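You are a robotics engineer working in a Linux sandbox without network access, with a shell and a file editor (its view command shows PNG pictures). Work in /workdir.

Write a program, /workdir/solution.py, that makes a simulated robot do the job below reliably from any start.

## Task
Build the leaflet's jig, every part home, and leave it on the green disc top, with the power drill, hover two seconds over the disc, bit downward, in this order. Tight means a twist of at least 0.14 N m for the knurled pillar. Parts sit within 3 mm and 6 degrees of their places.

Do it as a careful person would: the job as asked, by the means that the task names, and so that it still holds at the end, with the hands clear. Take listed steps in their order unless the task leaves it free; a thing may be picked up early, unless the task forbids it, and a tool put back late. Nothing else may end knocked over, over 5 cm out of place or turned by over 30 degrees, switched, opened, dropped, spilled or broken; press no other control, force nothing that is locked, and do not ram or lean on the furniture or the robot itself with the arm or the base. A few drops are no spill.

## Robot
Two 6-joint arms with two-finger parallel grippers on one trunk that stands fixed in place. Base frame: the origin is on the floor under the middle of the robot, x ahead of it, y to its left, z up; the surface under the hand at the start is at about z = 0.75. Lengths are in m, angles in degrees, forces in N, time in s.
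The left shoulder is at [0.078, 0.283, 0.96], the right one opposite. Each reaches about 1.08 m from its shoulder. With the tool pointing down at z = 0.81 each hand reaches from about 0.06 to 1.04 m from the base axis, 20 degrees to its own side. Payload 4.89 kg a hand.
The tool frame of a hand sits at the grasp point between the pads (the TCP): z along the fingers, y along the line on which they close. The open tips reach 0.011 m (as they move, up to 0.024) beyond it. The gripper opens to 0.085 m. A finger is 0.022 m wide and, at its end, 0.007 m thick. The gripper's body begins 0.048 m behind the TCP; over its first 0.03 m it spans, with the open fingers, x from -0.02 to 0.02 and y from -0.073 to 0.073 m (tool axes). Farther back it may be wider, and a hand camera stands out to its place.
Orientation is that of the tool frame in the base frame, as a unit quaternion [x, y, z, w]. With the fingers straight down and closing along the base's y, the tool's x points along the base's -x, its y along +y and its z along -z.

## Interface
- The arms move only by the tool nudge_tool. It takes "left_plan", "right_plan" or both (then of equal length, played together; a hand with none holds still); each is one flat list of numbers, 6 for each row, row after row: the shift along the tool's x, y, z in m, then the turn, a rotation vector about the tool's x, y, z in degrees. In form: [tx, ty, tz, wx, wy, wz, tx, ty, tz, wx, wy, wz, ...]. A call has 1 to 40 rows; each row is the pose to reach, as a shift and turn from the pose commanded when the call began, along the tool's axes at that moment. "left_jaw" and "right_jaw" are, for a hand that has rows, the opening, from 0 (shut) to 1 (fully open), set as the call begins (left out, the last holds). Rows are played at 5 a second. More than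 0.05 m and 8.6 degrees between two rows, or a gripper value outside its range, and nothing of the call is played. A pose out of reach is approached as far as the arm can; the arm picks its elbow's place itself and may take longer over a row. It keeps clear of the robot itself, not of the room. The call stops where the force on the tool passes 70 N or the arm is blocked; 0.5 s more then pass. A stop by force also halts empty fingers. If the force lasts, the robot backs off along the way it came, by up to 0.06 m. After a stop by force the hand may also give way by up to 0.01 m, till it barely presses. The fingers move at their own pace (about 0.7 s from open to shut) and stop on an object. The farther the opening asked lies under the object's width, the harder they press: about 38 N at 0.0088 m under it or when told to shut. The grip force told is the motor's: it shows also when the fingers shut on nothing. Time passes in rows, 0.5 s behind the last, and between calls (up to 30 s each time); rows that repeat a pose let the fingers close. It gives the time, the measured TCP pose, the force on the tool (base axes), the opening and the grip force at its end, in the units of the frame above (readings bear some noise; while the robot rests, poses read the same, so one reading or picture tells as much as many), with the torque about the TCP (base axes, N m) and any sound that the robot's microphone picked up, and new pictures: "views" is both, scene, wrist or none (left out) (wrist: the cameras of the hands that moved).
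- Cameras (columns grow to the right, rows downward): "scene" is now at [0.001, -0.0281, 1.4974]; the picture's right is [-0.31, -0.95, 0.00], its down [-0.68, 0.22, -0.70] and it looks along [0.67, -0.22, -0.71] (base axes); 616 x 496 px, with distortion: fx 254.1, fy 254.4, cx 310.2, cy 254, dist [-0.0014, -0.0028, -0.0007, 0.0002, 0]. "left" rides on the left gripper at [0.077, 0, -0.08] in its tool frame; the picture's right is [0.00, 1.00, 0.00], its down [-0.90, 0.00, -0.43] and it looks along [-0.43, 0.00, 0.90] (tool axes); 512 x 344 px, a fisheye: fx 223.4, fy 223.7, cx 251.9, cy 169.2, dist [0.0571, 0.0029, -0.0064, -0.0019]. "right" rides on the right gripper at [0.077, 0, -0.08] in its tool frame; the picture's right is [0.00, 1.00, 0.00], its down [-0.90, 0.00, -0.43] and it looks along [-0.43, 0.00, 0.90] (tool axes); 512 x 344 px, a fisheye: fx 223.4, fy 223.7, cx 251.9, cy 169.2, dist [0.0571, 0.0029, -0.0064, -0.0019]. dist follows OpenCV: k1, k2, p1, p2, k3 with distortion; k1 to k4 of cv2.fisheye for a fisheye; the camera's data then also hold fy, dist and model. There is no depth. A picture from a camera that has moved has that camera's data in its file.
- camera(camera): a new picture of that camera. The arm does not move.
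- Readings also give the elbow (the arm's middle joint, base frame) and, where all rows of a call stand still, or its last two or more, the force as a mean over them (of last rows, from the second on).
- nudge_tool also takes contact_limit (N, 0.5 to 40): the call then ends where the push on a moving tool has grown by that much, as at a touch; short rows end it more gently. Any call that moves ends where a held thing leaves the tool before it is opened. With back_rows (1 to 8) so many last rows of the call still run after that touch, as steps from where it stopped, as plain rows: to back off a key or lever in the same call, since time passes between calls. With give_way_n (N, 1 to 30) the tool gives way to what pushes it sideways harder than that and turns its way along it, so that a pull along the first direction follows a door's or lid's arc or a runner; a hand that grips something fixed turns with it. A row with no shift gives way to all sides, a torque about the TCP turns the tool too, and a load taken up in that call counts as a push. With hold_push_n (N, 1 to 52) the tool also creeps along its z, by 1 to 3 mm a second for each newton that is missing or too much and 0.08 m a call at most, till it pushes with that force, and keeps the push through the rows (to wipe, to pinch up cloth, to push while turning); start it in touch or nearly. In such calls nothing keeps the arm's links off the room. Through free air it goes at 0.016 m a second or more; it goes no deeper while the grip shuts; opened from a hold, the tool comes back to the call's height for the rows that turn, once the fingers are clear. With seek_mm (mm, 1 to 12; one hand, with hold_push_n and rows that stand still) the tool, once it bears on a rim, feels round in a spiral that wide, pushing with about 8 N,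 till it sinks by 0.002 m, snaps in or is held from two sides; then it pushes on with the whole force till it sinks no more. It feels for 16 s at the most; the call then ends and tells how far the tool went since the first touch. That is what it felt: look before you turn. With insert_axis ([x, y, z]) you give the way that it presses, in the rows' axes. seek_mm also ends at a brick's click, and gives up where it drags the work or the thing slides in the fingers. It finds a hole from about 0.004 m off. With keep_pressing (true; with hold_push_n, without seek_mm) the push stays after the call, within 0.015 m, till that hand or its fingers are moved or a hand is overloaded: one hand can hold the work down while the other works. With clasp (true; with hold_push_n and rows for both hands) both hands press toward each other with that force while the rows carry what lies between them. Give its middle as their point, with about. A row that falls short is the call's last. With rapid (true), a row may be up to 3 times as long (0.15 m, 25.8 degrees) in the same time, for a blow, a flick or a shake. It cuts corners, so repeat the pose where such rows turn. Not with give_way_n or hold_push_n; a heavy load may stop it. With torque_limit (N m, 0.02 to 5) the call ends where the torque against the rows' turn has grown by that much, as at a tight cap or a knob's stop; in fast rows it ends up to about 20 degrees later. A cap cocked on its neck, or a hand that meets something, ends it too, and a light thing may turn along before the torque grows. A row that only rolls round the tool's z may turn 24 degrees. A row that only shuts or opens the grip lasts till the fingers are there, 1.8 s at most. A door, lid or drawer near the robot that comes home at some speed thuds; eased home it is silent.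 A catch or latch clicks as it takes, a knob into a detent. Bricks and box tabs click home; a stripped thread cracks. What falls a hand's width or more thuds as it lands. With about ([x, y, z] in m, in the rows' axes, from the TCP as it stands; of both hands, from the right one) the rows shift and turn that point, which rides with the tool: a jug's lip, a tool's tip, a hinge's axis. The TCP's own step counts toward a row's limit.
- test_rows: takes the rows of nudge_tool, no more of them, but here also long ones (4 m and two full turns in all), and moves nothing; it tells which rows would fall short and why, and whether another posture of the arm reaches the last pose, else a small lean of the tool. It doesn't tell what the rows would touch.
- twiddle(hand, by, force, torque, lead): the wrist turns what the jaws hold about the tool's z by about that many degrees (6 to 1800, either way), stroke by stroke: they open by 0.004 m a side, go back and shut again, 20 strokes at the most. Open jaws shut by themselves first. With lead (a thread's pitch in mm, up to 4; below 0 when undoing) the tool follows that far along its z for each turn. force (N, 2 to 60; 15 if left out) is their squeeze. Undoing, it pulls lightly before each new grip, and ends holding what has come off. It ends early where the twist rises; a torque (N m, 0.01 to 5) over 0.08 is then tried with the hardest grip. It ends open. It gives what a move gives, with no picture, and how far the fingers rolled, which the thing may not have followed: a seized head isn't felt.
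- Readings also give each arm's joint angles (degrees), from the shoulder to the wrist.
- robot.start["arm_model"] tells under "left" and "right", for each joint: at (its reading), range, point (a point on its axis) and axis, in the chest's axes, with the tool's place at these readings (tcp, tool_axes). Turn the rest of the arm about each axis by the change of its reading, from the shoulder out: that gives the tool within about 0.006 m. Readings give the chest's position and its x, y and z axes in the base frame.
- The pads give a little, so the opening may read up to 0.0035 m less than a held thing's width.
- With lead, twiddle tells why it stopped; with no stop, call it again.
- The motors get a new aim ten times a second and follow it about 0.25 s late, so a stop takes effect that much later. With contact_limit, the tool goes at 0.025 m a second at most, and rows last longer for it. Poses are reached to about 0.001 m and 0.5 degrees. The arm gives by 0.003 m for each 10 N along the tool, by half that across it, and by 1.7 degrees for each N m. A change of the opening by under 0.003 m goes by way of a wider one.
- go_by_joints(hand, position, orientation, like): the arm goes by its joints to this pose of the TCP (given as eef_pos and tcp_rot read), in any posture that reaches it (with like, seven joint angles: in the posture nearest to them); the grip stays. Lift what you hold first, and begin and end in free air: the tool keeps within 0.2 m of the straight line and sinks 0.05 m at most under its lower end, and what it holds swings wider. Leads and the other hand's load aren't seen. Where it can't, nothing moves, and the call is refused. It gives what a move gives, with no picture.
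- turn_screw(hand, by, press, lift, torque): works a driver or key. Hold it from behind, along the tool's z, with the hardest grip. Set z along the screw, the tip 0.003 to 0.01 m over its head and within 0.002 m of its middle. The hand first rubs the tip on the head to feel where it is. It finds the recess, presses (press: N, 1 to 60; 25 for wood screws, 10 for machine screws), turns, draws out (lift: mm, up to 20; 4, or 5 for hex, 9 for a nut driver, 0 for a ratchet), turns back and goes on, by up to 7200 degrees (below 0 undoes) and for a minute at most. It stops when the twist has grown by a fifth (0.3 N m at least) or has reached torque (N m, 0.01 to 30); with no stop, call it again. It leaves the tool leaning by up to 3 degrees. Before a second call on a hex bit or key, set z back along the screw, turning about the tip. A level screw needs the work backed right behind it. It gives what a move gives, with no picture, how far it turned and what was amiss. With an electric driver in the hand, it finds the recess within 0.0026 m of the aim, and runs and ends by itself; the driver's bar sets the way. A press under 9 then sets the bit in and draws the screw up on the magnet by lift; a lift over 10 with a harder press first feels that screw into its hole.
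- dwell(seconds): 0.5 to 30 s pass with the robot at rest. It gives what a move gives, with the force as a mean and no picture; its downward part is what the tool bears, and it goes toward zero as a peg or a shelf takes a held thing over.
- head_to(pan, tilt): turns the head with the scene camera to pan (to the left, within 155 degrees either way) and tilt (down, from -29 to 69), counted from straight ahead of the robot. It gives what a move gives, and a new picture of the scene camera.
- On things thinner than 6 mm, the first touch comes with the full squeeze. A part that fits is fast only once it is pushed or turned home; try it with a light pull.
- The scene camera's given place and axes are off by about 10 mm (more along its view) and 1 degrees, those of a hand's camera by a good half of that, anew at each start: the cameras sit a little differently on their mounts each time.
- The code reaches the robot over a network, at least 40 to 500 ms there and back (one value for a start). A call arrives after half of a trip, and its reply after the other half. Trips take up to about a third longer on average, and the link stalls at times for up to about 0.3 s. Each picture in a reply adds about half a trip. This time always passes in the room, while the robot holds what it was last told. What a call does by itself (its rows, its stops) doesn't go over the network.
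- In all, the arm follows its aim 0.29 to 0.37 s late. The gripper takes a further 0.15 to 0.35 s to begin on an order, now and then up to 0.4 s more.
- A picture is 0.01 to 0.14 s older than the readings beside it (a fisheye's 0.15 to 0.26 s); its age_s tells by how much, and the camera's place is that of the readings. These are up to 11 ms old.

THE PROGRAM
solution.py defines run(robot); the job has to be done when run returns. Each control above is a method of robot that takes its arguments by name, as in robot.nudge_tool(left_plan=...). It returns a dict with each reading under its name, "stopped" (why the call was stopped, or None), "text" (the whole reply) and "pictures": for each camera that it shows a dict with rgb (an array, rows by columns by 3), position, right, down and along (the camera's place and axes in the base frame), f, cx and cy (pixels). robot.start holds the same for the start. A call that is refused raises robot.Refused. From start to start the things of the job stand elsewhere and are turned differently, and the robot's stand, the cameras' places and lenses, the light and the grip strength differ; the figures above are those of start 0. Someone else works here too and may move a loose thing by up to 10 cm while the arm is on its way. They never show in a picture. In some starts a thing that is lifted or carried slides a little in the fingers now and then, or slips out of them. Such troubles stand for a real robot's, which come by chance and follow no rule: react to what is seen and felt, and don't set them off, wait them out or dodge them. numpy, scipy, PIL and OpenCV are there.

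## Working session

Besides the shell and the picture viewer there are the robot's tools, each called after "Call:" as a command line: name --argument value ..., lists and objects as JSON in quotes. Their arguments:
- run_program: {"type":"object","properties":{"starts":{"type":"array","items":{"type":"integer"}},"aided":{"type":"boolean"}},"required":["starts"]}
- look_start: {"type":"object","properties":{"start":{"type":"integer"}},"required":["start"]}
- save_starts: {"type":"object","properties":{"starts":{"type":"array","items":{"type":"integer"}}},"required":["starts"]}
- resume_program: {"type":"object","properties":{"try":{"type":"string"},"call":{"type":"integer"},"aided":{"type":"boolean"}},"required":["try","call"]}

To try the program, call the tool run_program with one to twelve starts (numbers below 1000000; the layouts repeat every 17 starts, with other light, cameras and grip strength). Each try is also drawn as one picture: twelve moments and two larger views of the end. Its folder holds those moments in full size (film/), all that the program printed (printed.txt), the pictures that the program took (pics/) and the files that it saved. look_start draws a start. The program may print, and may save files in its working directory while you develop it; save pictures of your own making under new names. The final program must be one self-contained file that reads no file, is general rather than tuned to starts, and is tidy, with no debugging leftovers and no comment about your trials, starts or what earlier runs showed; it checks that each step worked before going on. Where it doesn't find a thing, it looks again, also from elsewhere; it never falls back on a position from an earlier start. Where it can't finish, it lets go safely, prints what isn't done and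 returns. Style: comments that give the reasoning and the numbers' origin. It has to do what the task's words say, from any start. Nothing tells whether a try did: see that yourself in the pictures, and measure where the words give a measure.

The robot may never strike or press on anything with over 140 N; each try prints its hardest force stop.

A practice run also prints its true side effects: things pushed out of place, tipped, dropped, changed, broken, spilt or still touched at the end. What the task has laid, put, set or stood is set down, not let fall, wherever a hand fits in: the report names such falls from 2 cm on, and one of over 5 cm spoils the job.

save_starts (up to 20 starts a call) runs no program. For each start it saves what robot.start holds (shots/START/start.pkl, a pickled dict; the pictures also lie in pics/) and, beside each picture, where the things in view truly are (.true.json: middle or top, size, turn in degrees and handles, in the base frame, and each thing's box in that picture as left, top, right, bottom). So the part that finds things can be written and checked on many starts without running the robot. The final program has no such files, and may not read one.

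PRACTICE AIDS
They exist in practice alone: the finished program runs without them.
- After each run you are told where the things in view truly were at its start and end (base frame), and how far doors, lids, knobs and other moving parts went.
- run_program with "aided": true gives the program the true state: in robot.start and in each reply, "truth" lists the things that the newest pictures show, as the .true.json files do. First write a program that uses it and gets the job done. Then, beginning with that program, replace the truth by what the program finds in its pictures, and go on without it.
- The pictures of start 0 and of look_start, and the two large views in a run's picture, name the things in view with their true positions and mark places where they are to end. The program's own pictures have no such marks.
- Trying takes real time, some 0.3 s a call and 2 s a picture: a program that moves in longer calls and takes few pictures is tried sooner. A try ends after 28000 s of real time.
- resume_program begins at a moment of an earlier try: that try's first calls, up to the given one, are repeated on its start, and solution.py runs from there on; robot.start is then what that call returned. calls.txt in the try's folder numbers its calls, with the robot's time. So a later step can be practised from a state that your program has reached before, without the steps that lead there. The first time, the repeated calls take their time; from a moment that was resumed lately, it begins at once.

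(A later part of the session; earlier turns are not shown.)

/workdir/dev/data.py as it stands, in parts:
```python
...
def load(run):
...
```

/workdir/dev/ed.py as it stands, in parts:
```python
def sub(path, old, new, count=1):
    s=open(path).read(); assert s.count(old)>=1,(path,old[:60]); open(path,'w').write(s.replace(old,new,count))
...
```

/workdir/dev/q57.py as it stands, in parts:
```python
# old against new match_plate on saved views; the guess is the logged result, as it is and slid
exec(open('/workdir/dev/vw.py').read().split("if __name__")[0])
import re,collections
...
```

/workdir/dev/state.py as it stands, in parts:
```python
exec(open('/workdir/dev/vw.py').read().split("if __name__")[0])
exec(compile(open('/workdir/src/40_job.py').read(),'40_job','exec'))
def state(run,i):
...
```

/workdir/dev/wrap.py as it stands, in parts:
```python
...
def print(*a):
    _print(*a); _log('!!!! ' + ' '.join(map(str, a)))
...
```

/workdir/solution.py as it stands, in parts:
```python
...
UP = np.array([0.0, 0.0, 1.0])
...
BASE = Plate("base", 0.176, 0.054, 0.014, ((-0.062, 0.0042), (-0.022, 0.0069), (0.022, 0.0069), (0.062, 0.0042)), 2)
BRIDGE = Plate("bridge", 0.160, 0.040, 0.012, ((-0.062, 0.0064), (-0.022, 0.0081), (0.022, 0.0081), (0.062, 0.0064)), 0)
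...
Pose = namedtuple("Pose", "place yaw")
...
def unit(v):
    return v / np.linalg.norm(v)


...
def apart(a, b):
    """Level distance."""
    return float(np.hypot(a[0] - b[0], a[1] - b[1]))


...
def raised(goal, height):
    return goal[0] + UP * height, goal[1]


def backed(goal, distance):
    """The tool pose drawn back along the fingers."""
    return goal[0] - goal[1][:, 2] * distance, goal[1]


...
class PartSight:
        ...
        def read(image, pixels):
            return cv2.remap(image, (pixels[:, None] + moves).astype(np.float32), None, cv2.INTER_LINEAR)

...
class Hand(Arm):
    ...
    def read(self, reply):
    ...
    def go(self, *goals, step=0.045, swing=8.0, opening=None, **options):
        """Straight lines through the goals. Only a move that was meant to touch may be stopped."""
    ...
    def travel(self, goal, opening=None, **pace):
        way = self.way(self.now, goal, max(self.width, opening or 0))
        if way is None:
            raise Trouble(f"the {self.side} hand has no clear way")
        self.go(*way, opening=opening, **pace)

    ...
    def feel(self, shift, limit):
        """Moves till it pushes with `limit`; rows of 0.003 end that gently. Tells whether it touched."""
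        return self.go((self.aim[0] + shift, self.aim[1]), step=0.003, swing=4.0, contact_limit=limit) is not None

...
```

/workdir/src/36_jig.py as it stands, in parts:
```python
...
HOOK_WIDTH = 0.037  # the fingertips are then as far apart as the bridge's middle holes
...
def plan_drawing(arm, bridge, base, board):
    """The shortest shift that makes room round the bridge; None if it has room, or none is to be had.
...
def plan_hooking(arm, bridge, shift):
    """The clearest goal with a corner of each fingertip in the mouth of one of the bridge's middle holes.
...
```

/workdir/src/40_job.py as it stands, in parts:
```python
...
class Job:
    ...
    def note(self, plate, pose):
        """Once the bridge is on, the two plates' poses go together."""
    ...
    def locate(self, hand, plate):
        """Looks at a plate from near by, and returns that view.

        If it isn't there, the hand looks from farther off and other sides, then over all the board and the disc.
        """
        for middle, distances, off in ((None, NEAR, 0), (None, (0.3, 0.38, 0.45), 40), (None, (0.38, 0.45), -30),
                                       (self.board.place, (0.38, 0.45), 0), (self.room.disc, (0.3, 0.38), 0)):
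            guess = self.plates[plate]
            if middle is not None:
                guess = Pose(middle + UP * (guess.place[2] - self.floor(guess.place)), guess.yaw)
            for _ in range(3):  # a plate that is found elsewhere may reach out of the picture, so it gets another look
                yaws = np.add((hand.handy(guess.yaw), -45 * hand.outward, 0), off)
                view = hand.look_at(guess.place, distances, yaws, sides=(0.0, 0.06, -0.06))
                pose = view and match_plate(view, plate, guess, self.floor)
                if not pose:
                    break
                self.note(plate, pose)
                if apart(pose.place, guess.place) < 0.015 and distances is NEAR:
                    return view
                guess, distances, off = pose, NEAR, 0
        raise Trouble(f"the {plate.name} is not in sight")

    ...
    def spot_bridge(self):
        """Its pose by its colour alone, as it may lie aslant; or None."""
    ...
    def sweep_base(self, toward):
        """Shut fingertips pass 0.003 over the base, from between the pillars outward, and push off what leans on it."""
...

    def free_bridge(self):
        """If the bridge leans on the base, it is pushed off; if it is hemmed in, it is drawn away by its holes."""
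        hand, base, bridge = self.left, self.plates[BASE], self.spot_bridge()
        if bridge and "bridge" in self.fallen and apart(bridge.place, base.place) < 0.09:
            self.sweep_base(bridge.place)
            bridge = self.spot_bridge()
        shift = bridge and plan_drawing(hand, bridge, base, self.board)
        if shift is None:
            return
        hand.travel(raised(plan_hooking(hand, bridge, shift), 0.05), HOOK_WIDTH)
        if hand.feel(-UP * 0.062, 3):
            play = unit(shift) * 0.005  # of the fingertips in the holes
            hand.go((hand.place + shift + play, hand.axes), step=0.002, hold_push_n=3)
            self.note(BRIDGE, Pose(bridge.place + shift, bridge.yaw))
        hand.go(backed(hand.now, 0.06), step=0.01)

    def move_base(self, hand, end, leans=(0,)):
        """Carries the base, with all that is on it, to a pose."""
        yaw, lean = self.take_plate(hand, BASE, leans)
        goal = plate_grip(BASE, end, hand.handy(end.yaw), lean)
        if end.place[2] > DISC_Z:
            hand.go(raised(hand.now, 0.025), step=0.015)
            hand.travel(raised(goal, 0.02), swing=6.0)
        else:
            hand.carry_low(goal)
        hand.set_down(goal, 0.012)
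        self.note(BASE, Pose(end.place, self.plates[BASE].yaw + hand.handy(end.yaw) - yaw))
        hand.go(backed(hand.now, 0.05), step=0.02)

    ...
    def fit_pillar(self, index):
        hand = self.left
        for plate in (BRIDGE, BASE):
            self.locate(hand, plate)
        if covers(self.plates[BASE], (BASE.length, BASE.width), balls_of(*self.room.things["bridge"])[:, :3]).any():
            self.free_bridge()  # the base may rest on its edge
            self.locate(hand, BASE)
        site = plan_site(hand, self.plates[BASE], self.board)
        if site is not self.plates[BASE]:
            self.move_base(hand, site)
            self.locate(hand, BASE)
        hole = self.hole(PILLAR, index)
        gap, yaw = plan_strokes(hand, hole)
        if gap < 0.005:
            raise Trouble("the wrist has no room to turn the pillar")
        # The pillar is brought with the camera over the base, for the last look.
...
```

```bash
cd /workdir && grep -E "view|match_plate|TRUE jig base|!!!!" runs/042_start141/log.txt | grep -B14 -A6 "view 80 " | cut -c1-140; echo; grep -E "view|match_plate|TRUE jig bridge|!!!!" runs/044_start128/log.txt | grep -B8 -A5 "view 61 " | cut -c1-140; echo; grep -E "TRUE jig bridge|!!!!|spot_bridge/look_at$" runs/044_start141/log.txt | cut -c1-140
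```

```text
      match_plate [0.8143, 0.2707, 0.782] 66.5 [0.04, 0.04, 0.0, 0.86]
      view 74 fit_bridge/take_plate/locate/look_at
      match_plate [0.8142, 0.2703, 0.782] 66.4 [0.67, 0.29, 0.3, 0.67]
!!!! fit bridge: there is no room to grip the bridge
      view 75 fit_bridge/bridge_is_on/look_at
      match_plate None [0.0, 0.0, 0.0, 0.07]
      view 76 fit_bridge/locate/look_at
      match_plate [0.8627, 0.2606, 0.784] -112.5 [0.49, 0.26, 0.31, 0.49]
      view 77 fit_bridge/take_plate/draw_bridge_away/look_at
      view 78 fit_bridge/take_plate/locate/look_at
        TRUE jig base [0.854, 0.267, 0.777] yaw -111.0 tilt 0
      match_plate [0.7818, 0.2852, 0.782] 65.7 [0.82, 0.38, 0.39, 0.82]
      view 79 fit_bridge/take_plate/confirm
      match_plate [0.7822, 0.2849, 0.782] 245.7 [0.91, 0.38, 0.38, 0.92]
      view 80 fit_bridge/confirm
      match_plate [0.8603, 0.2618, 0.784] -111.6 [0.12, 0.12, 0.07]
!!!! fit bridge: the bridge did not go in
      view 81 fit_bridge/bridge_is_on/look_at
      match_plate None [0.0, 0.0, 0.0, 0.18]
      view 82 fit_bridge/locate/look_at
      match_plate [0.8557, 0.2678, 0.784] -111.1 [0.07, 0.02, 0.04, 0.66]

      view 58 fit_bridge/take_plate/confirm
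      match_plate [0.674, 0.2859, 0.782] 78.6 [0.86, 0.35, 0.34, 0.87]
!!!! fit bridge: the bridge lay face down
      view 59 fit_bridge/bridge_is_on/look_at
        TRUE jig bridge [0.609, 0.31, 0.776] yaw 90.0 tilt 0
      match_plate None [0.0, 0.0, 0.0, 0.09]
      view 60 fit_bridge/locate/look_at
      match_plate [0.7462, 0.2571, 0.784] -103.1 [0.09, 0.04, 0.03, 0.63]
      view 61 fit_bridge/take_plate/locate/look_at
      match_plate [0.6082, 0.306, 0.782] -90.0 [0.42, 0.38, 0.3, 0.42]
      view 62 fit_bridge/take_plate/confirm
      match_plate [0.6085, 0.3093, 0.782] 90.0 [0.71, 0.25, 0.4, 0.34]
      view 63 fit_bridge/confirm
        TRUE jig bridge [0.668, 0.272, 0.784] yaw -103.0 tilt 0

        TRUE jig bridge [0.782, 0.21, 0.776] yaw -90.0 tilt 0
        TRUE jig bridge [0.78, 0.214, 0.776] yaw -95.0 tilt 0
!!!! CASE (0.046, -0.004, 3)
!!!! inject there is no room to grip the bridge
      view 31 fit_bridge/take_plate/free_bridge/spot_bridge/look_at
        TRUE jig bridge [0.747, 0.224, 0.776] yaw -95.0 tilt 0
        TRUE jig bridge [0.777, 0.283, 0.783] yaw -108.0 tilt 0
        TRUE jig bridge [0.854, 0.259, 0.804] yaw -108.0 tilt 0
!!!! CASE (0.021, -0.008, -2)
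        TRUE jig bridge [0.793, 0.288, 0.776] yaw -108.0 tilt 180
        TRUE jig bridge [0.755, 0.255, 0.776] yaw -99.0 tilt 180
!!!! fit bridge: the bridge is no longer where it was
      view 43 fit_bridge/take_plate/free_bridge/spot_bridge/look_at
!!!! fit bridge: the bridge lay face down
        TRUE jig bridge [0.711, 0.26, 0.776] yaw 108.0 tilt 0
!!!! fit bridge: the bridge is no longer where it was
      view 53 fit_bridge/take_plate/free_bridge/spot_bridge/look_at
        TRUE jig bridge [0.78, 0.284, 0.784] yaw -108.0 tilt 1
        TRUE jig bridge [0.856, 0.258, 0.804] yaw -108.0 tilt 0
!!!! CASE (0.018, 0.003, 0)
        TRUE jig bridge [0.789, 0.271, 0.776] yaw -96.0 tilt 180
!!!! fit bridge: the bridge lay face down
        TRUE jig bridge [0.708, 0.257, 0.776] yaw 110.0 tilt 0
        TRUE jig bridge [0.782, 0.285, 0.784] yaw -107.0 tilt 0
        TRUE jig bridge [0.858, 0.257, 0.804] yaw -108.0 tilt 0
```

```bash
cd /workdir && cat > /tmp/e.py <<'E'
import sys; sys.path.insert(0,'/workdir/dev')
from ed import sub
s=open('/workdir/src/40_job.py').read()
old=s[s.index('    def free_bridge(self):'):s.index('    def move_base(')]
sub('/workdir/src/40_job.py',old,'''    def draw_bridge(self, bridge, shift):
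        hand = self.left
        hand.travel(raised(plan_hooking(hand, bridge, shift), 0.05), HOOK_WIDTH)
        if hand.feel(-UP * 0.062, 3):
            play = unit(shift) * 0.005  # of the fingertips in the holes
            hand.go((hand.place + shift + play, hand.axes), step=0.002, hold_push_n=3)
            self.note(BRIDGE, Pose(bridge.place + shift, bridge.yaw))
        hand.go(backed(hand.now, 0.06), step=0.01)

    def free_bridge(self):
        """If the bridge leans on the base, it is pushed off; if it is hemmed in, it is drawn away by its holes."""
        base, bridge = self.plates[BASE], self.spot_bridge()
        if bridge and "bridge" in self.fallen and apart(bridge.place, base.place) < BASE.length / 2:
            self.sweep_base(bridge.place)
            bridge = self.spot_bridge()
        shift = bridge and plan_drawing(self.left, bridge, base, self.board)
        if shift is not None:
            self.draw_bridge(bridge, shift)
        self.locate(self.left, BASE)  # either may have nudged it

''')
sub('/workdir/src/40_job.py','''            self.free_bridge()  # the base may rest on its edge
            self.locate(hand, BASE)
''','''            self.free_bridge()  # the base may rest on its edge
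''')
sub('/workdir/src/40_job.py','''# a plate that is found elsewhere may reach out of the picture, so it gets another look''','''# found elsewhere, it may reach out of the picture, so it gets another look''')
E
python3 /tmp/e.py; ./build.sh; awk 'length>120' solution.py; sed -n 88,132p src/36_jig.py; python3 - <<'E'
import ast,re
s=open('/workdir/solution.py').read(); t=ast.parse(s)
names=[n.name for n in ast.walk(t) if isinstance(n,(ast.FunctionDef,ast.ClassDef))]+[x.id for n in t.body if isinstance(n,ast.Assign) for g in n.targets for x in ast.walk(g) if isinstance(x,ast.Name)]
print([n for n in names if len(re.findall(r'\b'+n+r'\b',s))<2])
E
cp solution.py old/solution_045.py; cp -r src src_v29
```

```text
2038 solution.py
    skip = (plate.name, "board", "disc" if pose.place[2] > DISC_Z else "table")
    handy = arm.handy(pose.yaw + turned) - turned
    for lean, yaw in itertools.product(leans, (handy, handy + 180)):
        grip = plate_grip(plate, pose, yaw, lean)
        if arm.gap([backed(grip, 0.05), grip, raised(grip, 0.035)], plate.width + SPARE, skip, slack=0.008) > 0.01:
            return yaw, lean
    return None


def plan_drawing(arm, bridge, base, board):
    """The shortest shift that makes room round the bridge; None if it has room, or none is to be had.

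    0.075 from the base's line, the open fingers fit between the two. A drawn plate may end 0.006 off.
    """
    def gap(shift, *skip):
        pose = Pose(bridge.place + shift, bridge.yaw)
        return arm.room.gap(balls_of(pose, PLATE_SHAPE[BRIDGE]), ("bridge", "board", "table", *skip))

    def roomy(shift):
        return (gap(shift) > 0 and (bridge.place + shift - base.place) @ heading(away) > 0.075
                and plan_plate_grip(arm, BRIDGE, Pose(bridge.place + shift, bridge.yaw)))

    away = base.yaw + np.copysign(90, (bridge.place - base.place) @ heading(base.yaw + 90))
    if roomy(0):
        return None
    for far, off in itertools.product(np.arange(0.015, 0.1, 0.01), (0, 30, -30, 60, -60, 90, -90, 135, -135, 180)):
        shift = far * heading(away + off)
        if (covers(board, np.subtract(BOARD_SIZE, 0.04), bridge.place + shift) and gap(shift / 2, "base") > 0
                and all(roomy(shift + 0.006 * heading(away + side)) for side in range(0, 360, 90))):
            return shift
    return None


def plan_hooking(arm, bridge, shift):
    """The clearest goal with a corner of each fingertip in the mouth of one of the bridge's middle holes.

    Leant by 25 degrees, the corners dip in by 0.003 and more. Their steep sides best face the way of the shift.
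    """
    facing = bearing(-shift) + wrap(bridge.yaw + 90 - bearing(-shift), 180)
    corner = np.array([0.011, 0, finger_reach(HOOK_WIDTH)])
    goals = [(bridge.place - tool(yaw, 25) @ corner, tool(yaw, 25) @ turn("z", flip))
             for yaw in (facing, facing + 180) for flip in (0, 180)]
    return max(goals, key=lambda goal: min(arm.gap([raised(goal, 0.05), goal, (goal[0] + shift, goal[1])],
                                                   HOOK_WIDTH, ("bridge", "board"), slack=0.008), 0.008))

[]
```

Call:
run_program --starts '[148,149,150,151,152,153,154,155,156,157,158,159]'

```text
start 148: the program ran to its end; ended at 786 s after 333 calls; force stops 0; side effects: none; picture: runs/045_start148/film.png
truly, at the start (base frame, m): green disc top top [0.768, -0.463, 0.997], turned 5.0 degrees; jig base middle [0.765, 0.21, 0.777], turned -90.0 degrees; jig bridge middle [0.682, 0.21, 0.776], turned -90.0 degrees; knurled pillar middle [0.503, 0.338, 0.771], turned 106.0 degrees; drill bush middle [0.605, 0.175, 0.77], turned 0.0 degrees; knurled pillar middle [0.501, 0.27, 0.771], turned -58.0 degrees; drill bush middle [0.526, 0.155, 0.762], turned 54.0 degrees; power drill middle [0.934, 0.031, 0.888], turned -176.0 degrees; round green disc middle [0.769, -0.463, 0.888], turned 5.0 degrees
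truly, at the end (base frame, m): green disc top top [0.768, -0.463, 0.997], turned 5.0 degrees; jig base middle [0.768, -0.555, 1.004], turned -4.0 degrees; jig bridge middle [0.768, -0.555, 1.032], turned -4.0 degrees; drill bush middle [0.747, -0.553, 1.038], turned -4.0 degrees; knurled pillar middle [0.707, -0.551, 1.022], turned 69.0 degrees; drill bush middle [0.79, -0.556, 1.038], turned 66.0 degrees; power drill middle [0.93, 0.031, 0.888], turned -176.0 degrees; round green disc middle [0.769, -0.463, 0.888], turned 5.0 degrees
truly, parts that move: drill chuck turns from 0 (shut) to 360 (open) degrees: 0 at the start, 0 to 0 on the way, 0 at the end; drill torque collar turns from 0 (shut) to 240 (open) degrees: 240 at the start, 240 to 240 on the way, 240 at the end; drill speed switch slides from 0 (shut) to 12 (open) mm: 0 at the start, 0 to 0 on the way, 0 at the end; drill trigger slides from 0 (shut) to 9 (open) mm: -0 at the start, -0 to -0 on the way, -0 at the end; battery release button turns from 0 (shut) to 12 (open) degrees: -0 at the start, -0 to -0 on the way, -0 at the end; drill direction switch slides from -5 (shut) to 5 (open) mm: 5 at the start, 5 to 5 on the way, 5 at the end

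start 149: the program ran to its end; ended at 918 s after 398 calls; force stops 0; side effects: none; picture: runs/045_start149/film.png
truly, at the start (base frame, m): green disc top top [0.765, -0.35, 0.997], turned 0.0 degrees; jig base middle [0.765, 0.31, 0.777], turned -90.0 degrees; jig bridge middle [0.682, 0.31, 0.776], turned -90.0 degrees; knurled pillar middle [0.605, 0.405, 0.78], turned 0.0 degrees; drill bush middle [0.565, 0.117, 0.762], turned -20.0 degrees; knurled pillar middle [0.524, 0.328, 0.771], turned -4.0 degrees; drill bush middle [0.523, 0.28, 0.762], turned -147.0 degrees; power drill middle [0.976, 0.104, 0.888], turned 147.0 degrees; round green disc middle [0.766, -0.35, 0.888], turned 0.0 degrees
truly, at the end (base frame, m): green disc top top [0.765, -0.35, 0.997], turned 0.0 degrees; jig base middle [0.776, -0.447, 1.004], turned 5.0 degrees; jig bridge middle [0.775, -0.447, 1.032], turned 5.0 degrees; knurled pillar middle [0.714, -0.452, 1.022], turned 134.0 degrees; drill bush middle [0.797, -0.445, 1.038], turned -17.0 degrees; drill bush middle [0.753, -0.449, 1.038], turned 162.0 degrees; power drill middle [0.973, 0.112, 0.888], turned 146.0 degrees; round green disc middle [0.766, -0.35, 0.888], turned 0.0 degrees
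truly, parts that move: drill chuck turns from 0 (shut) to 360 (open) degrees: 0 at the start, 0 to 0 on the way, 0 at the end; drill torque collar turns from 0 (shut) to 240 (open) degrees: 240 at the start, 240 to 240 on the way, 240 at the end; drill trigger slides from 0 (shut) to 9 (open) mm: -0 at the start, -0 to -0 on the way, -0 at the end; battery release button turns from 0 (shut) to 12 (open) degrees: -0 at the start, -0 to -0 on the way, -0 at the end; drill speed switch slides from 0 (shut) to 12 (open) mm: 0 at the start, 0 to 0 on the way, 0 at the end; drill direction switch slides from -5 (shut) to 5 (open) mm: 5 at the start, 5 to 5 on the way, 5 at the end
fit pillar: the pillar 2 slipped out of the fingers
fit bush: the bush 1 slipped out of the fingers

start 150: the program ran to its end; ended at 858 s after 356 calls; force stops 0; side effects: none; picture: runs/045_start150/film.png
truly, at the start (base frame, m): green disc top top [0.831, -0.414, 0.997], turned 0.0 degrees; jig base middle [0.815, 0.26, 0.777], turned -90.0 degrees; jig bridge middle [0.732, 0.26, 0.776], turned -90.0 degrees; knurled pillar middle [0.655, 0.355, 0.78], turned 0.0 degrees; drill bush middle [0.573, 0.27, 0.762], turned 156.0 degrees; knurled pillar middle [0.655, 0.295, 0.78], turned 0.0 degrees; drill bush middle [0.581, 0.127, 0.762], turned 143.0 degrees; power drill middle [0.856, 0.017, 0.888], turned 147.0 degrees; round green disc middle [0.832, -0.414, 0.888], turned 0.0 degrees
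truly, at the end (base frame, m): green disc top top [0.831, -0.414, 0.997], turned 0.0 degrees; jig base middle [0.841, -0.507, 1.004], turned 0.0 degrees; jig bridge middle [0.841, -0.508, 1.032], turned 0.0 degrees; knurled pillar middle [0.903, -0.507, 1.022], turned 57.0 degrees; drill bush middle [0.819, -0.508, 1.038], turned 157.0 degrees; knurled pillar middle [0.779, -0.507, 1.022], turned -171.0 degrees; drill bush middle [0.863, -0.508, 1.038], turned 158.0 degrees; power drill middle [0.853, 0.021, 0.888], turned 147.0 degrees; round green disc middle [0.832, -0.414, 0.888], turned 0.0 degrees
truly, parts that move: drill chuck turns from 0 (shut) to 360 (open) degrees: 0 at the start, 0 to 0 on the way, -0 at the end; drill torque collar turns from 0 (shut) to 240 (open) degrees: 240 at the start, 240 to 240 on the way, 240 at the end; drill speed switch slides from 0 (shut) to 12 (open) mm: 0 at the start, 0 to 0 on the way, 0 at the end; drill trigger slides from 0 (shut) to 9 (open) mm: -0 at the start, -0 to -0 on the way, -0 at the end; battery release button turns from 0 (shut) to 12 (open) degrees: -0 at the start, -0 to -0 on the way, -0 at the end; drill direction switch slides from -5 (shut) to 5 (open) mm: 5 at the start, 5 to 5 on the way, 5 at the end
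jig to disc: the base shifted in the fingers

start 151: the program ran to its end; ended at 936 s after 383 calls; force stops 0; side effects: none; picture: runs/045_start151/film.png
truly, at the start (base frame, m): green disc top top [0.757, -0.474, 0.997], turned 2.0 degrees; jig base middle [0.765, 0.21, 0.777], turned -90.0 degrees; jig bridge middle [0.682, 0.21, 0.776], turned -90.0 degrees; knurled pillar middle [0.503, 0.287, 0.771], turned 108.0 degrees; drill bush middle [0.533, 0.223, 0.762], turned 114.0 degrees; knurled pillar middle [0.605, 0.245, 0.78], turned 0.0 degrees; drill bush middle [0.501, -0.046, 0.762], turned 50.0 degrees; power drill middle [0.866, -0.059, 0.888], turned 177.0 degrees; round green disc middle [0.757, -0.474, 0.888], turned 2.0 degrees
truly, at the end (base frame, m): green disc top top [0.757, -0.474, 0.997], turned 2.0 degrees; jig base middle [0.757, -0.567, 1.004], turned -5.0 degrees; jig bridge middle [0.757, -0.568, 1.032], turned -5.0 degrees; drill bush middle [0.735, -0.566, 1.038], turned 85.0 degrees; knurled pillar middle [0.695, -0.562, 1.022], turned 124.0 degrees; drill bush middle [0.779, -0.569, 1.038], turned 46.0 degrees; power drill middle [0.865, -0.061, 0.888], turned 176.0 degrees; round green disc middle [0.757, -0.474, 0.888], turned 2.0 degrees
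truly, parts that move: drill chuck turns from 0 (shut) to 360 (open) degrees: 0 at the start, 0 to 0 on the way, 0 at the end; drill torque collar turns from 0 (shut) to 240 (open) degrees: 240 at the start, 240 to 240 on the way, 240 at the end; drill speed switch slides from 0 (shut) to 12 (open) mm: 0 at the start, 0 to 0 on the way, 0 at the end; drill trigger slides from 0 (shut) to 9 (open) mm: -0 at the start, -0 to -0 on the way, -0 at the end; battery release button turns from 0 (shut) to 12 (open) degrees: -0 at the start, -0 to -0 on the way, -0 at the end; drill direction switch slides from -5 (shut) to 5 (open) mm: 5 at the start, 5 to 5 on the way, 5 at the end
fit pillar: the pillar 1 slipped out of the fingers
fit bush: the bush 2 slipped out of the fingers

start 152: the program ran to its end; ended at 716 s after 307 calls; force stops 0; side effects: none; picture: runs/045_start152/film.png
truly, at the start (base frame, m): green disc top top [0.731, -0.406, 0.997], turned -4.0 degrees; jig base middle [0.715, 0.26, 0.777], turned -90.0 degrees; jig bridge middle [0.632, 0.26, 0.776], turned -90.0 degrees; knurled pillar middle [0.457, 0.247, 0.771], turned 10.0 degrees; drill bush middle [0.458, 0.086, 0.762], turned 87.0 degrees; knurled pillar middle [0.555, 0.295, 0.78], turned 0.0 degrees; drill bush middle [0.446, 0.295, 0.762], turned 72.0 degrees; power drill middle [0.925, 0.015, 0.888], turned 174.0 degrees; round green disc middle [0.731, -0.406, 0.888], turned -4.0 degrees
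truly, at the end (base frame, m): green disc top top [0.731, -0.406, 0.997], turned -4.0 degrees; jig base middle [0.744, -0.496, 1.004], turned -179.0 degrees; jig bridge middle [0.743, -0.495, 1.032], turned -179.0 degrees; knurled pillar middle [0.682, -0.497, 1.022], turned -51.0 degrees; drill bush middle [0.721, -0.496, 1.038], turned -93.0 degrees; drill bush middle [0.765, -0.495, 1.038], turned -110.0 degrees; power drill middle [0.921, 0.016, 0.888], turned 173.0 degrees; round green disc middle [0.731, -0.406, 0.888], turned -4.0 degrees
truly, parts that move: drill chuck turns from 0 (shut) to 360 (open) degrees: 0 at the start, 0 to 0 on the way, 0 at the end; drill torque collar turns from 0 (shut) to 240 (open) degrees: 240 at the start, 240 to 240 on the way, 240 at the end; drill speed switch slides from 0 (shut) to 12 (open) mm: 0 at the start, 0 to 0 on the way, 0 at the end; battery release button turns from 0 (shut) to 12 (open) degrees: -0 at the start, -0 to -0 on the way, -0 at the end; drill trigger slides from 0 (shut) to 9 (open) mm: -0 at the start, -0 to -0 on the way, -0 at the end; drill direction switch slides from -5 (shut) to 5 (open) mm: 5 at the start, 5 to 5 on the way, 5 at the end

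start 153: the program ran to its end; ended at 821 s after 373 calls; force stops 0; side effects: none; picture: runs/045_start153/film.png
truly, at the start (base frame, m): green disc top top [0.735, -0.425, 0.997], turned -1.0 degrees; jig base middle [0.715, 0.26, 0.777], turned -90.0 degrees; jig bridge middle [0.632, 0.26, 0.776], turned -90.0 degrees; knurled pillar middle [0.555, 0.355, 0.78], turned 0.0 degrees; drill bush middle [0.521, 0.032, 0.762], turned 64.0 degrees; knurled pillar middle [0.463, 0.342, 0.771], turned 148.0 degrees; drill bush middle [0.448, 0.207, 0.762], turned -125.0 degrees; power drill middle [0.861, 0.141, 0.888], turned 173.0 degrees; round green disc middle [0.736, -0.425, 0.888], turned -1.0 degrees
truly, at the end (base frame, m): green disc top top [0.735, -0.425, 0.997], turned -1.0 degrees; jig base middle [0.749, -0.522, 1.004], turned -1.0 degrees; jig bridge middle [0.748, -0.523, 1.032], turned -1.0 degrees; knurled pillar middle [0.687, -0.521, 1.022], turned 127.0 degrees; drill bush middle [0.77, -0.523, 1.038], turned 65.0 degrees; drill bush middle [0.726, -0.522, 1.038], turned -113.0 degrees; power drill middle [0.853, 0.146, 0.888], turned 172.0 degrees; round green disc middle [0.736, -0.425, 0.888], turned -1.0 degrees
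truly, parts that move: drill chuck turns from 0 (shut) to 360 (open) degrees: 0 at the start, 0 to 0 on the way, 0 at the end; drill torque collar turns from 0 (shut) to 240 (open) degrees: 240 at the start, 240 to 240 on the way, 240 at the end; drill speed switch slides from 0 (shut) to 12 (open) mm: 0 at the start, 0 to 0 on the way, 0 at the end; drill trigger slides from 0 (shut) to 9 (open) mm: -0 at the start, -0 to -0 on the way, -0 at the end; battery release button turns from 0 (shut) to 12 (open) degrees: -0 at the start, -0 to -0 on the way, -0 at the end; drill direction switch slides from -5 (shut) to 5 (open) mm: 5 at the start, 5 to 5 on the way, 5 at the end
fit bridge: there is no room to grip the bridge

start 154: the program ran to its end; ended at 876 s after 389 calls; force stops 0; side effects: none; picture: runs/045_start154/film.png
truly, at the start (base frame, m): green disc top top [0.822, -0.344, 0.997], turned 1.0 degrees; jig base middle [0.815, 0.26, 0.777], turned -90.0 degrees; jig bridge middle [0.732, 0.26, 0.776], turned -90.0 degrees; knurled pillar middle [0.542, 0.134, 0.771], turned -170.0 degrees; drill bush middle [0.544, 0.301, 0.762], turned 20.0 degrees; knurled pillar middle [0.538, 0.374, 0.771], turned 143.0 degrees; drill bush middle [0.655, 0.165, 0.77], turned 0.0 degrees; power drill middle [0.978, 0.063, 0.888], turned 176.0 degrees; round green disc middle [0.823, -0.344, 0.888], turned 1.0 degrees
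truly, at the end (base frame, m): green disc top top [0.822, -0.344, 0.997], turned 1.0 degrees; jig base middle [0.844, -0.43, 1.004], turned 6.0 degrees; jig bridge middle [0.845, -0.429, 1.032], turned 6.0 degrees; knurled pillar middle [0.783, -0.436, 1.022], turned -79.0 degrees; drill bush middle [0.867, -0.427, 1.038], turned 27.0 degrees; drill bush middle [0.823, -0.432, 1.038], turned 6.0 degrees; power drill middle [0.973, 0.063, 0.888], turned 176.0 degrees; round green disc middle [0.823, -0.344, 0.888], turned 1.0 degrees
truly, parts that move: drill chuck turns from 0 (shut) to 360 (open) degrees: 0 at the start, 0 to 0 on the way, 0 at the end; drill torque collar turns from 0 (shut) to 240 (open) degrees: 240 at the start, 240 to 240 on the way, 240 at the end; drill speed switch slides from 0 (shut) to 12 (open) mm: 0 at the start, 0 to 0 on the way, 0 at the end; drill trigger slides from 0 (shut) to 9 (open) mm: -0 at the start, -0 to -0 on the way, -0 at the end; battery release button turns from 0 (shut) to 12 (open) degrees: -0 at the start, -0 to -0 on the way, -0 at the end; drill direction switch slides from -5 (shut) to 5 (open) mm: 5 at the start, 5 to 5 on the way, 5 at the end

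start 155: the program ran to its end; ended at 808 s after 377 calls; force stops 0; side effects: none; picture: runs/045_start155/film.png
truly, at the start (base frame, m): green disc top top [0.824, -0.497, 0.997], turned 1.0 degrees; jig base middle [0.815, 0.21, 0.777], turned -90.0 degrees; jig bridge middle [0.732, 0.21, 0.776], turned -90.0 degrees; knurled pillar middle [0.655, 0.305, 0.78], turned 0.0 degrees; drill bush middle [0.558, 0.302, 0.762], turned -72.0 degrees; knurled pillar middle [0.588, 0.068, 0.771], turned -81.0 degrees; drill bush middle [0.655, 0.115, 0.77], turned 0.0 degrees; power drill middle [1.003, 0.042, 0.888], turned 157.0 degrees; round green disc middle [0.824, -0.497, 0.888], turned 1.0 degrees
truly, at the end (base frame, m): green disc top top [0.824, -0.497, 0.997], turned 1.0 degrees; jig base middle [0.82, -0.582, 1.004], turned -6.0 degrees; jig bridge middle [0.821, -0.583, 1.032], turned -6.0 degrees; knurled pillar middle [0.759, -0.576, 1.022], turned 133.0 degrees; drill bush middle [0.842, -0.585, 1.038], turned -73.0 degrees; drill bush middle [0.799, -0.58, 1.038], turned 17.0 degrees; power drill middle [0.998, 0.044, 0.888], turned 157.0 degrees; round green disc middle [0.824, -0.497, 0.888], turned 1.0 degrees
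truly, parts that move: drill chuck turns from 0 (shut) to 360 (open) degrees: 0 at the start, 0 to 0 on the way, 0 at the end; drill torque collar turns from 0 (shut) to 240 (open) degrees: 240 at the start, 240 to 240 on the way, 240 at the end; drill speed switch slides from 0 (shut) to 12 (open) mm: 0 at the start, 0 to 0 on the way, 0 at the end; drill trigger slides from 0 (shut) to 9 (open) mm: -0 at the start, -0 to -0 on the way, -0 at the end; battery release button turns from 0 (shut) to 12 (open) degrees: -0 at the start, -0 to -0 on the way, -0 at the end; drill direction switch slides from -5 (shut) to 5 (open) mm: 5 at the start, 5 to 5 on the way, 5 at the end
fit bridge: there is no room to grip the bridge

start 156: the program ran to its end; ended at 820 s after 357 calls; force stops 0; side effects: none; picture: runs/045_start156/film.png
truly, at the start (base frame, m): green disc top top [0.754, -0.404, 0.997], turned 2.0 degrees; jig base middle [0.765, 0.26, 0.777], turned -90.0 degrees; jig bridge middle [0.682, 0.26, 0.776], turned -90.0 degrees; knurled pillar middle [0.526, 0.236, 0.771], turned -79.0 degrees; drill bush middle [0.605, 0.225, 0.77], turned 0.0 degrees; knurled pillar middle [0.505, 0.09, 0.771], turned 124.0 degrees; drill bush middle [0.516, 0.313, 0.762], turned 115.0 degrees; power drill middle [0.851, 0.038, 0.888], turned 151.0 degrees; round green disc middle [0.755, -0.404, 0.888], turned 2.0 degrees
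truly, at the end (base frame, m): green disc top top [0.754, -0.404, 0.997], turned 2.0 degrees; jig base middle [0.762, -0.5, 1.004], turned 1.0 degrees; jig bridge middle [0.761, -0.5, 1.032], turned 1.0 degrees; knurled pillar middle [0.7, -0.501, 1.022], turned 52.0 degrees; drill bush middle [0.739, -0.5, 1.038], turned 1.0 degrees; drill bush middle [0.783, -0.499, 1.038], turned 114.0 degrees; power drill middle [0.85, 0.04, 0.888], turned 150.0 degrees; round green disc middle [0.755, -0.404, 0.888], turned 2.0 degrees
truly, parts that move: drill chuck turns from 0 (shut) to 360 (open) degrees: 0 at the start, 0 to 0 on the way, 0 at the end; drill torque collar turns from 0 (shut) to 240 (open) degrees: 240 at the start, 240 to 240 on the way, 240 at the end; drill speed switch slides from 0 (shut) to 12 (open) mm: 0 at the start, 0 to 0 on the way, 0 at the end; drill trigger slides from 0 (shut) to 9 (open) mm: -0 at the start, -0 to -0 on the way, -0 at the end; battery release button turns from 0 (shut) to 12 (open) degrees: -0 at the start, -0 to -0 on the way, -0 at the end; drill direction switch slides from -5 (shut) to 5 (open) mm: 5 at the start, 5 to 5 on the way, 5 at the end

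start 157: the program ran to its end; ended at 781 s after 371 calls; force stops 0; side effects: none; picture: runs/045_start157/film.png
truly, at the start (base frame, m): green disc top top [0.811, -0.526, 0.997], turned -2.0 degrees; jig base middle [0.815, 0.11, 0.777], turned -90.0 degrees; jig bridge middle [0.732, 0.11, 0.776], turned -90.0 degrees; knurled pillar middle [0.616, -0.095, 0.771], turned -62.0 degrees; drill bush middle [0.585, 0.076, 0.762], turned -20.0 degrees; knurled pillar middle [0.536, 0.203, 0.771], turned 114.0 degrees; drill bush middle [0.655, 0.015, 0.77], turned 0.0 degrees; power drill middle [0.968, -0.051, 0.888], turned 165.0 degrees; round green disc middle [0.812, -0.526, 0.888], turned -2.0 degrees
truly, at the end (base frame, m): green disc top top [0.811, -0.526, 0.997], turned -2.0 degrees; jig base middle [0.811, -0.618, 1.004], turned 172.0 degrees; jig bridge middle [0.812, -0.618, 1.032], turned 172.0 degrees; knurled pillar middle [0.75, -0.609, 1.022], turned 178.0 degrees; drill bush middle [0.79, -0.615, 1.038], turned 150.0 degrees; drill bush middle [0.834, -0.622, 1.038], turned 171.0 degrees; power drill middle [0.97, -0.049, 0.888], turned 165.0 degrees; round green disc middle [0.812, -0.526, 0.888], turned -2.0 degrees
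truly, parts that move: drill chuck turns from 0 (shut) to 360 (open) degrees: 0 at the start, 0 to 0 on the way, 0 at the end; drill torque collar turns from 0 (shut) to 240 (open) degrees: 240 at the start, 240 to 240 on the way, 240 at the end; drill speed switch slides from 0 (shut) to 12 (open) mm: 0 at the start, 0 to 0 on the way, 0 at the end; drill trigger slides from 0 (shut) to 9 (open) mm: -0 at the start, -0 to -0 on the way, -0 at the end; battery release button turns from 0 (shut) to 12 (open) degrees: -0 at the start, -0 to -0 on the way, -0 at the end; drill direction switch slides from -5 (shut) to 5 (open) mm: 5 at the start, 5 to 5 on the way, 5 at the end
fit bridge: there is no room to grip the bridge
fit bush: the fingers missed the bush 2

start 158: the program ran to its end; ended at 902 s after 397 calls; force stops 0; side effects: none; picture: runs/045_start158/film.png
truly, at the start (base frame, m): green disc top top [0.878, -0.462, 0.997], turned 2.0 degrees; jig base middle [0.865, 0.21, 0.777], turned -90.0 degrees; jig bridge middle [0.782, 0.21, 0.776], turned -90.0 degrees; knurled pillar middle [0.596, 0.313, 0.771], turned 152.0 degrees; drill bush middle [0.636, 0.18, 0.762], turned -162.0 degrees; knurled pillar middle [0.705, 0.245, 0.78], turned 0.0 degrees; drill bush middle [0.71, 0.033, 0.762], turned 155.0 degrees; power drill middle [1.03, -0.005, 0.888], turned 148.0 degrees; round green disc middle [0.878, -0.462, 0.888], turned 2.0 degrees
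truly, at the end (base frame, m): green disc top top [0.878, -0.462, 0.997], turned 2.0 degrees; jig base middle [0.884, -0.555, 1.004], turned -3.0 degrees; jig bridge middle [0.884, -0.555, 1.032], turned -3.0 degrees; knurled pillar middle [0.945, -0.558, 1.022], turned -155.0 degrees; drill bush middle [0.862, -0.554, 1.038], turned -161.0 degrees; knurled pillar middle [0.822, -0.551, 1.022], turned 123.0 degrees; drill bush middle [0.906, -0.556, 1.038], turned 154.0 degrees; power drill middle [1.035, -0.01, 0.888], turned 149.0 degrees; round green disc middle [0.878, -0.462, 0.888], turned 2.0 degrees
truly, parts that move: drill chuck turns from 0 (shut) to 360 (open) degrees: 0 at the start, 0 to 0 on the way, 0 at the end; drill torque collar turns from 0 (shut) to 240 (open) degrees: 240 at the start, 240 to 240 on the way, 240 at the end; drill speed switch slides from 0 (shut) to 12 (open) mm: 0 at the start, 0 to 0 on the way, 0 at the end; drill trigger slides from 0 (shut) to 9 (open) mm: -0 at the start, -0 to -0 on the way, -0 at the end; battery release button turns from 0 (shut) to 12 (open) degrees: -0 at the start, -0 to -0 on the way, -0 at the end; drill direction switch slides from -5 (shut) to 5 (open) mm: 5 at the start, 5 to 5 on the way, 5 at the end
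fit pillar: the base met something on its way
fit bush: the bush 2 slipped out of the fingers

start 159: the program ran to its end; ended at 934 s after 436 calls; force stops 0; side effects: none; picture: runs/045_start159/film.png
truly, at the start (base frame, m): green disc top top [0.712, -0.388, 0.997], turned 0.0 degrees; jig base middle [0.715, 0.26, 0.777], turned -90.0 degrees; jig bridge middle [0.632, 0.26, 0.776], turned -90.0 degrees; knurled pillar middle [0.554, 0.035, 0.771], turned 152.0 degrees; drill bush middle [0.477, 0.119, 0.762], turned 41.0 degrees; knurled pillar middle [0.469, 0.288, 0.771], turned -160.0 degrees; drill bush middle [0.555, 0.165, 0.77], turned 0.0 degrees; power drill middle [0.806, 0.046, 0.888], turned 164.0 degrees; round green disc middle [0.713, -0.388, 0.888], turned 0.0 degrees; drill chuck middle [0.686, 0.081, 0.948], turned to 0.0 degrees (shut 0.0, open 360.0); drill torque collar middle [0.723, 0.071, 0.948], turned to 240.0 degrees (shut 0.0, open 240.0)
truly, at the end (base frame, m): green disc top top [0.712, -0.388, 0.997], turned 0.0 degrees; jig base middle [0.729, -0.478, 1.004], turned 2.0 degrees; jig bridge middle [0.73, -0.478, 1.032], turned 2.0 degrees; drill bush middle [0.752, -0.477, 1.038], turned -21.0 degrees; knurled pillar middle [0.667, -0.481, 1.022], turned -54.0 degrees; drill bush middle [0.708, -0.479, 1.038], turned 0.0 degrees; power drill middle [0.806, 0.045, 0.888], turned 163.0 degrees; round green disc middle [0.713, -0.388, 0.888], turned 0.0 degrees
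truly, parts that move: drill chuck turns from 0 (shut) to 360 (open) degrees: 0 at the start, 0 to 0 on the way, 0 at the end; drill torque collar turns from 0 (shut) to 240 (open) degrees: 240 at the start, 240 to 240 on the way, 240 at the end; drill speed switch slides from 0 (shut) to 12 (open) mm: 0 at the start, 0 to 0 on the way, 0 at the end; drill trigger slides from 0 (shut) to 9 (open) mm: -0 at the start, -0 to -0 on the way, -0 at the end; battery release button turns from 0 (shut) to 12 (open) degrees: -0 at the start, -0 to -0 on the way, -0 at the end; drill direction switch slides from -5 (shut) to 5 (open) mm: 5 at the start, 5 to 5 on the way, 5 at the end
fit pillar: the pillar 1 slipped out of the fingers
fit pillar: the pillar 2 slipped out of the fingers
fit bush: the bush 2 slipped out of the fingers
```

```bash
cd /workdir && cat > dev/q58.py <<'E'
import cv2, numpy as np, glob, sys, json, os
ims=[]
for d in sorted(glob.glob(f'/workdir/runs/{sys.argv[1]}_*')):
    fs=sorted(glob.glob(d+'/pics/*_right.png'),key=lambda f:int(os.path.basename(f).split('_')[0]))
    f=[f for f in fs if json.load(open(f[:-3]+'json'))['position'][1]<-0.3][-1]
    im=cv2.imread(f)[0:260,130:380]; cv2.putText(im,d[-3:],(5,20),0,0.7,(0,0,255),2); ims.append(im)
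    calls=open(d+'/calls.txt').read().split('\n'); i=[k for k,l in enumerate(calls) if 'dwell' in l]
    print(d[-3:],[(calls[k-1],calls[k]) for k in i])
while len(ims)%6: ims.append(ims[0]*0)
cv2.imwrite('/workdir/pics/m.png',np.vstack([np.hstack(ims[i:i+6]) for i in range(0,len(ims),6)]))
E
python3 dev/q58.py 045
```

```text
148 [('305 703.4 s nudge_tool', '306 707.1 s dwell')]
149 [('368 830.9 s nudge_tool', '369 834.7 s dwell')]
150 [('329 775.8 s nudge_tool', '330 779.5 s dwell')]
151 [('351 843.2 s nudge_tool', '352 847.0 s dwell')]
152 [('280 636.3 s nudge_tool', '281 640.0 s dwell')]
153 [('343 739.6 s nudge_tool', '344 743.3 s dwell')]
154 [('362 799.0 s nudge_tool', '363 802.8 s dwell')]
155 [('346 725.5 s nudge_tool', '347 729.0 s dwell')]
156 [('326 737.4 s nudge_tool', '327 741.1 s dwell')]
157 [('344 705.7 s nudge_tool', '345 709.3 s dwell')]
158 [('366 806.7 s nudge_tool', '367 810.4 s dwell')]
159 [('407 857.5 s nudge_tool', '408 861.0 s dwell')]
```

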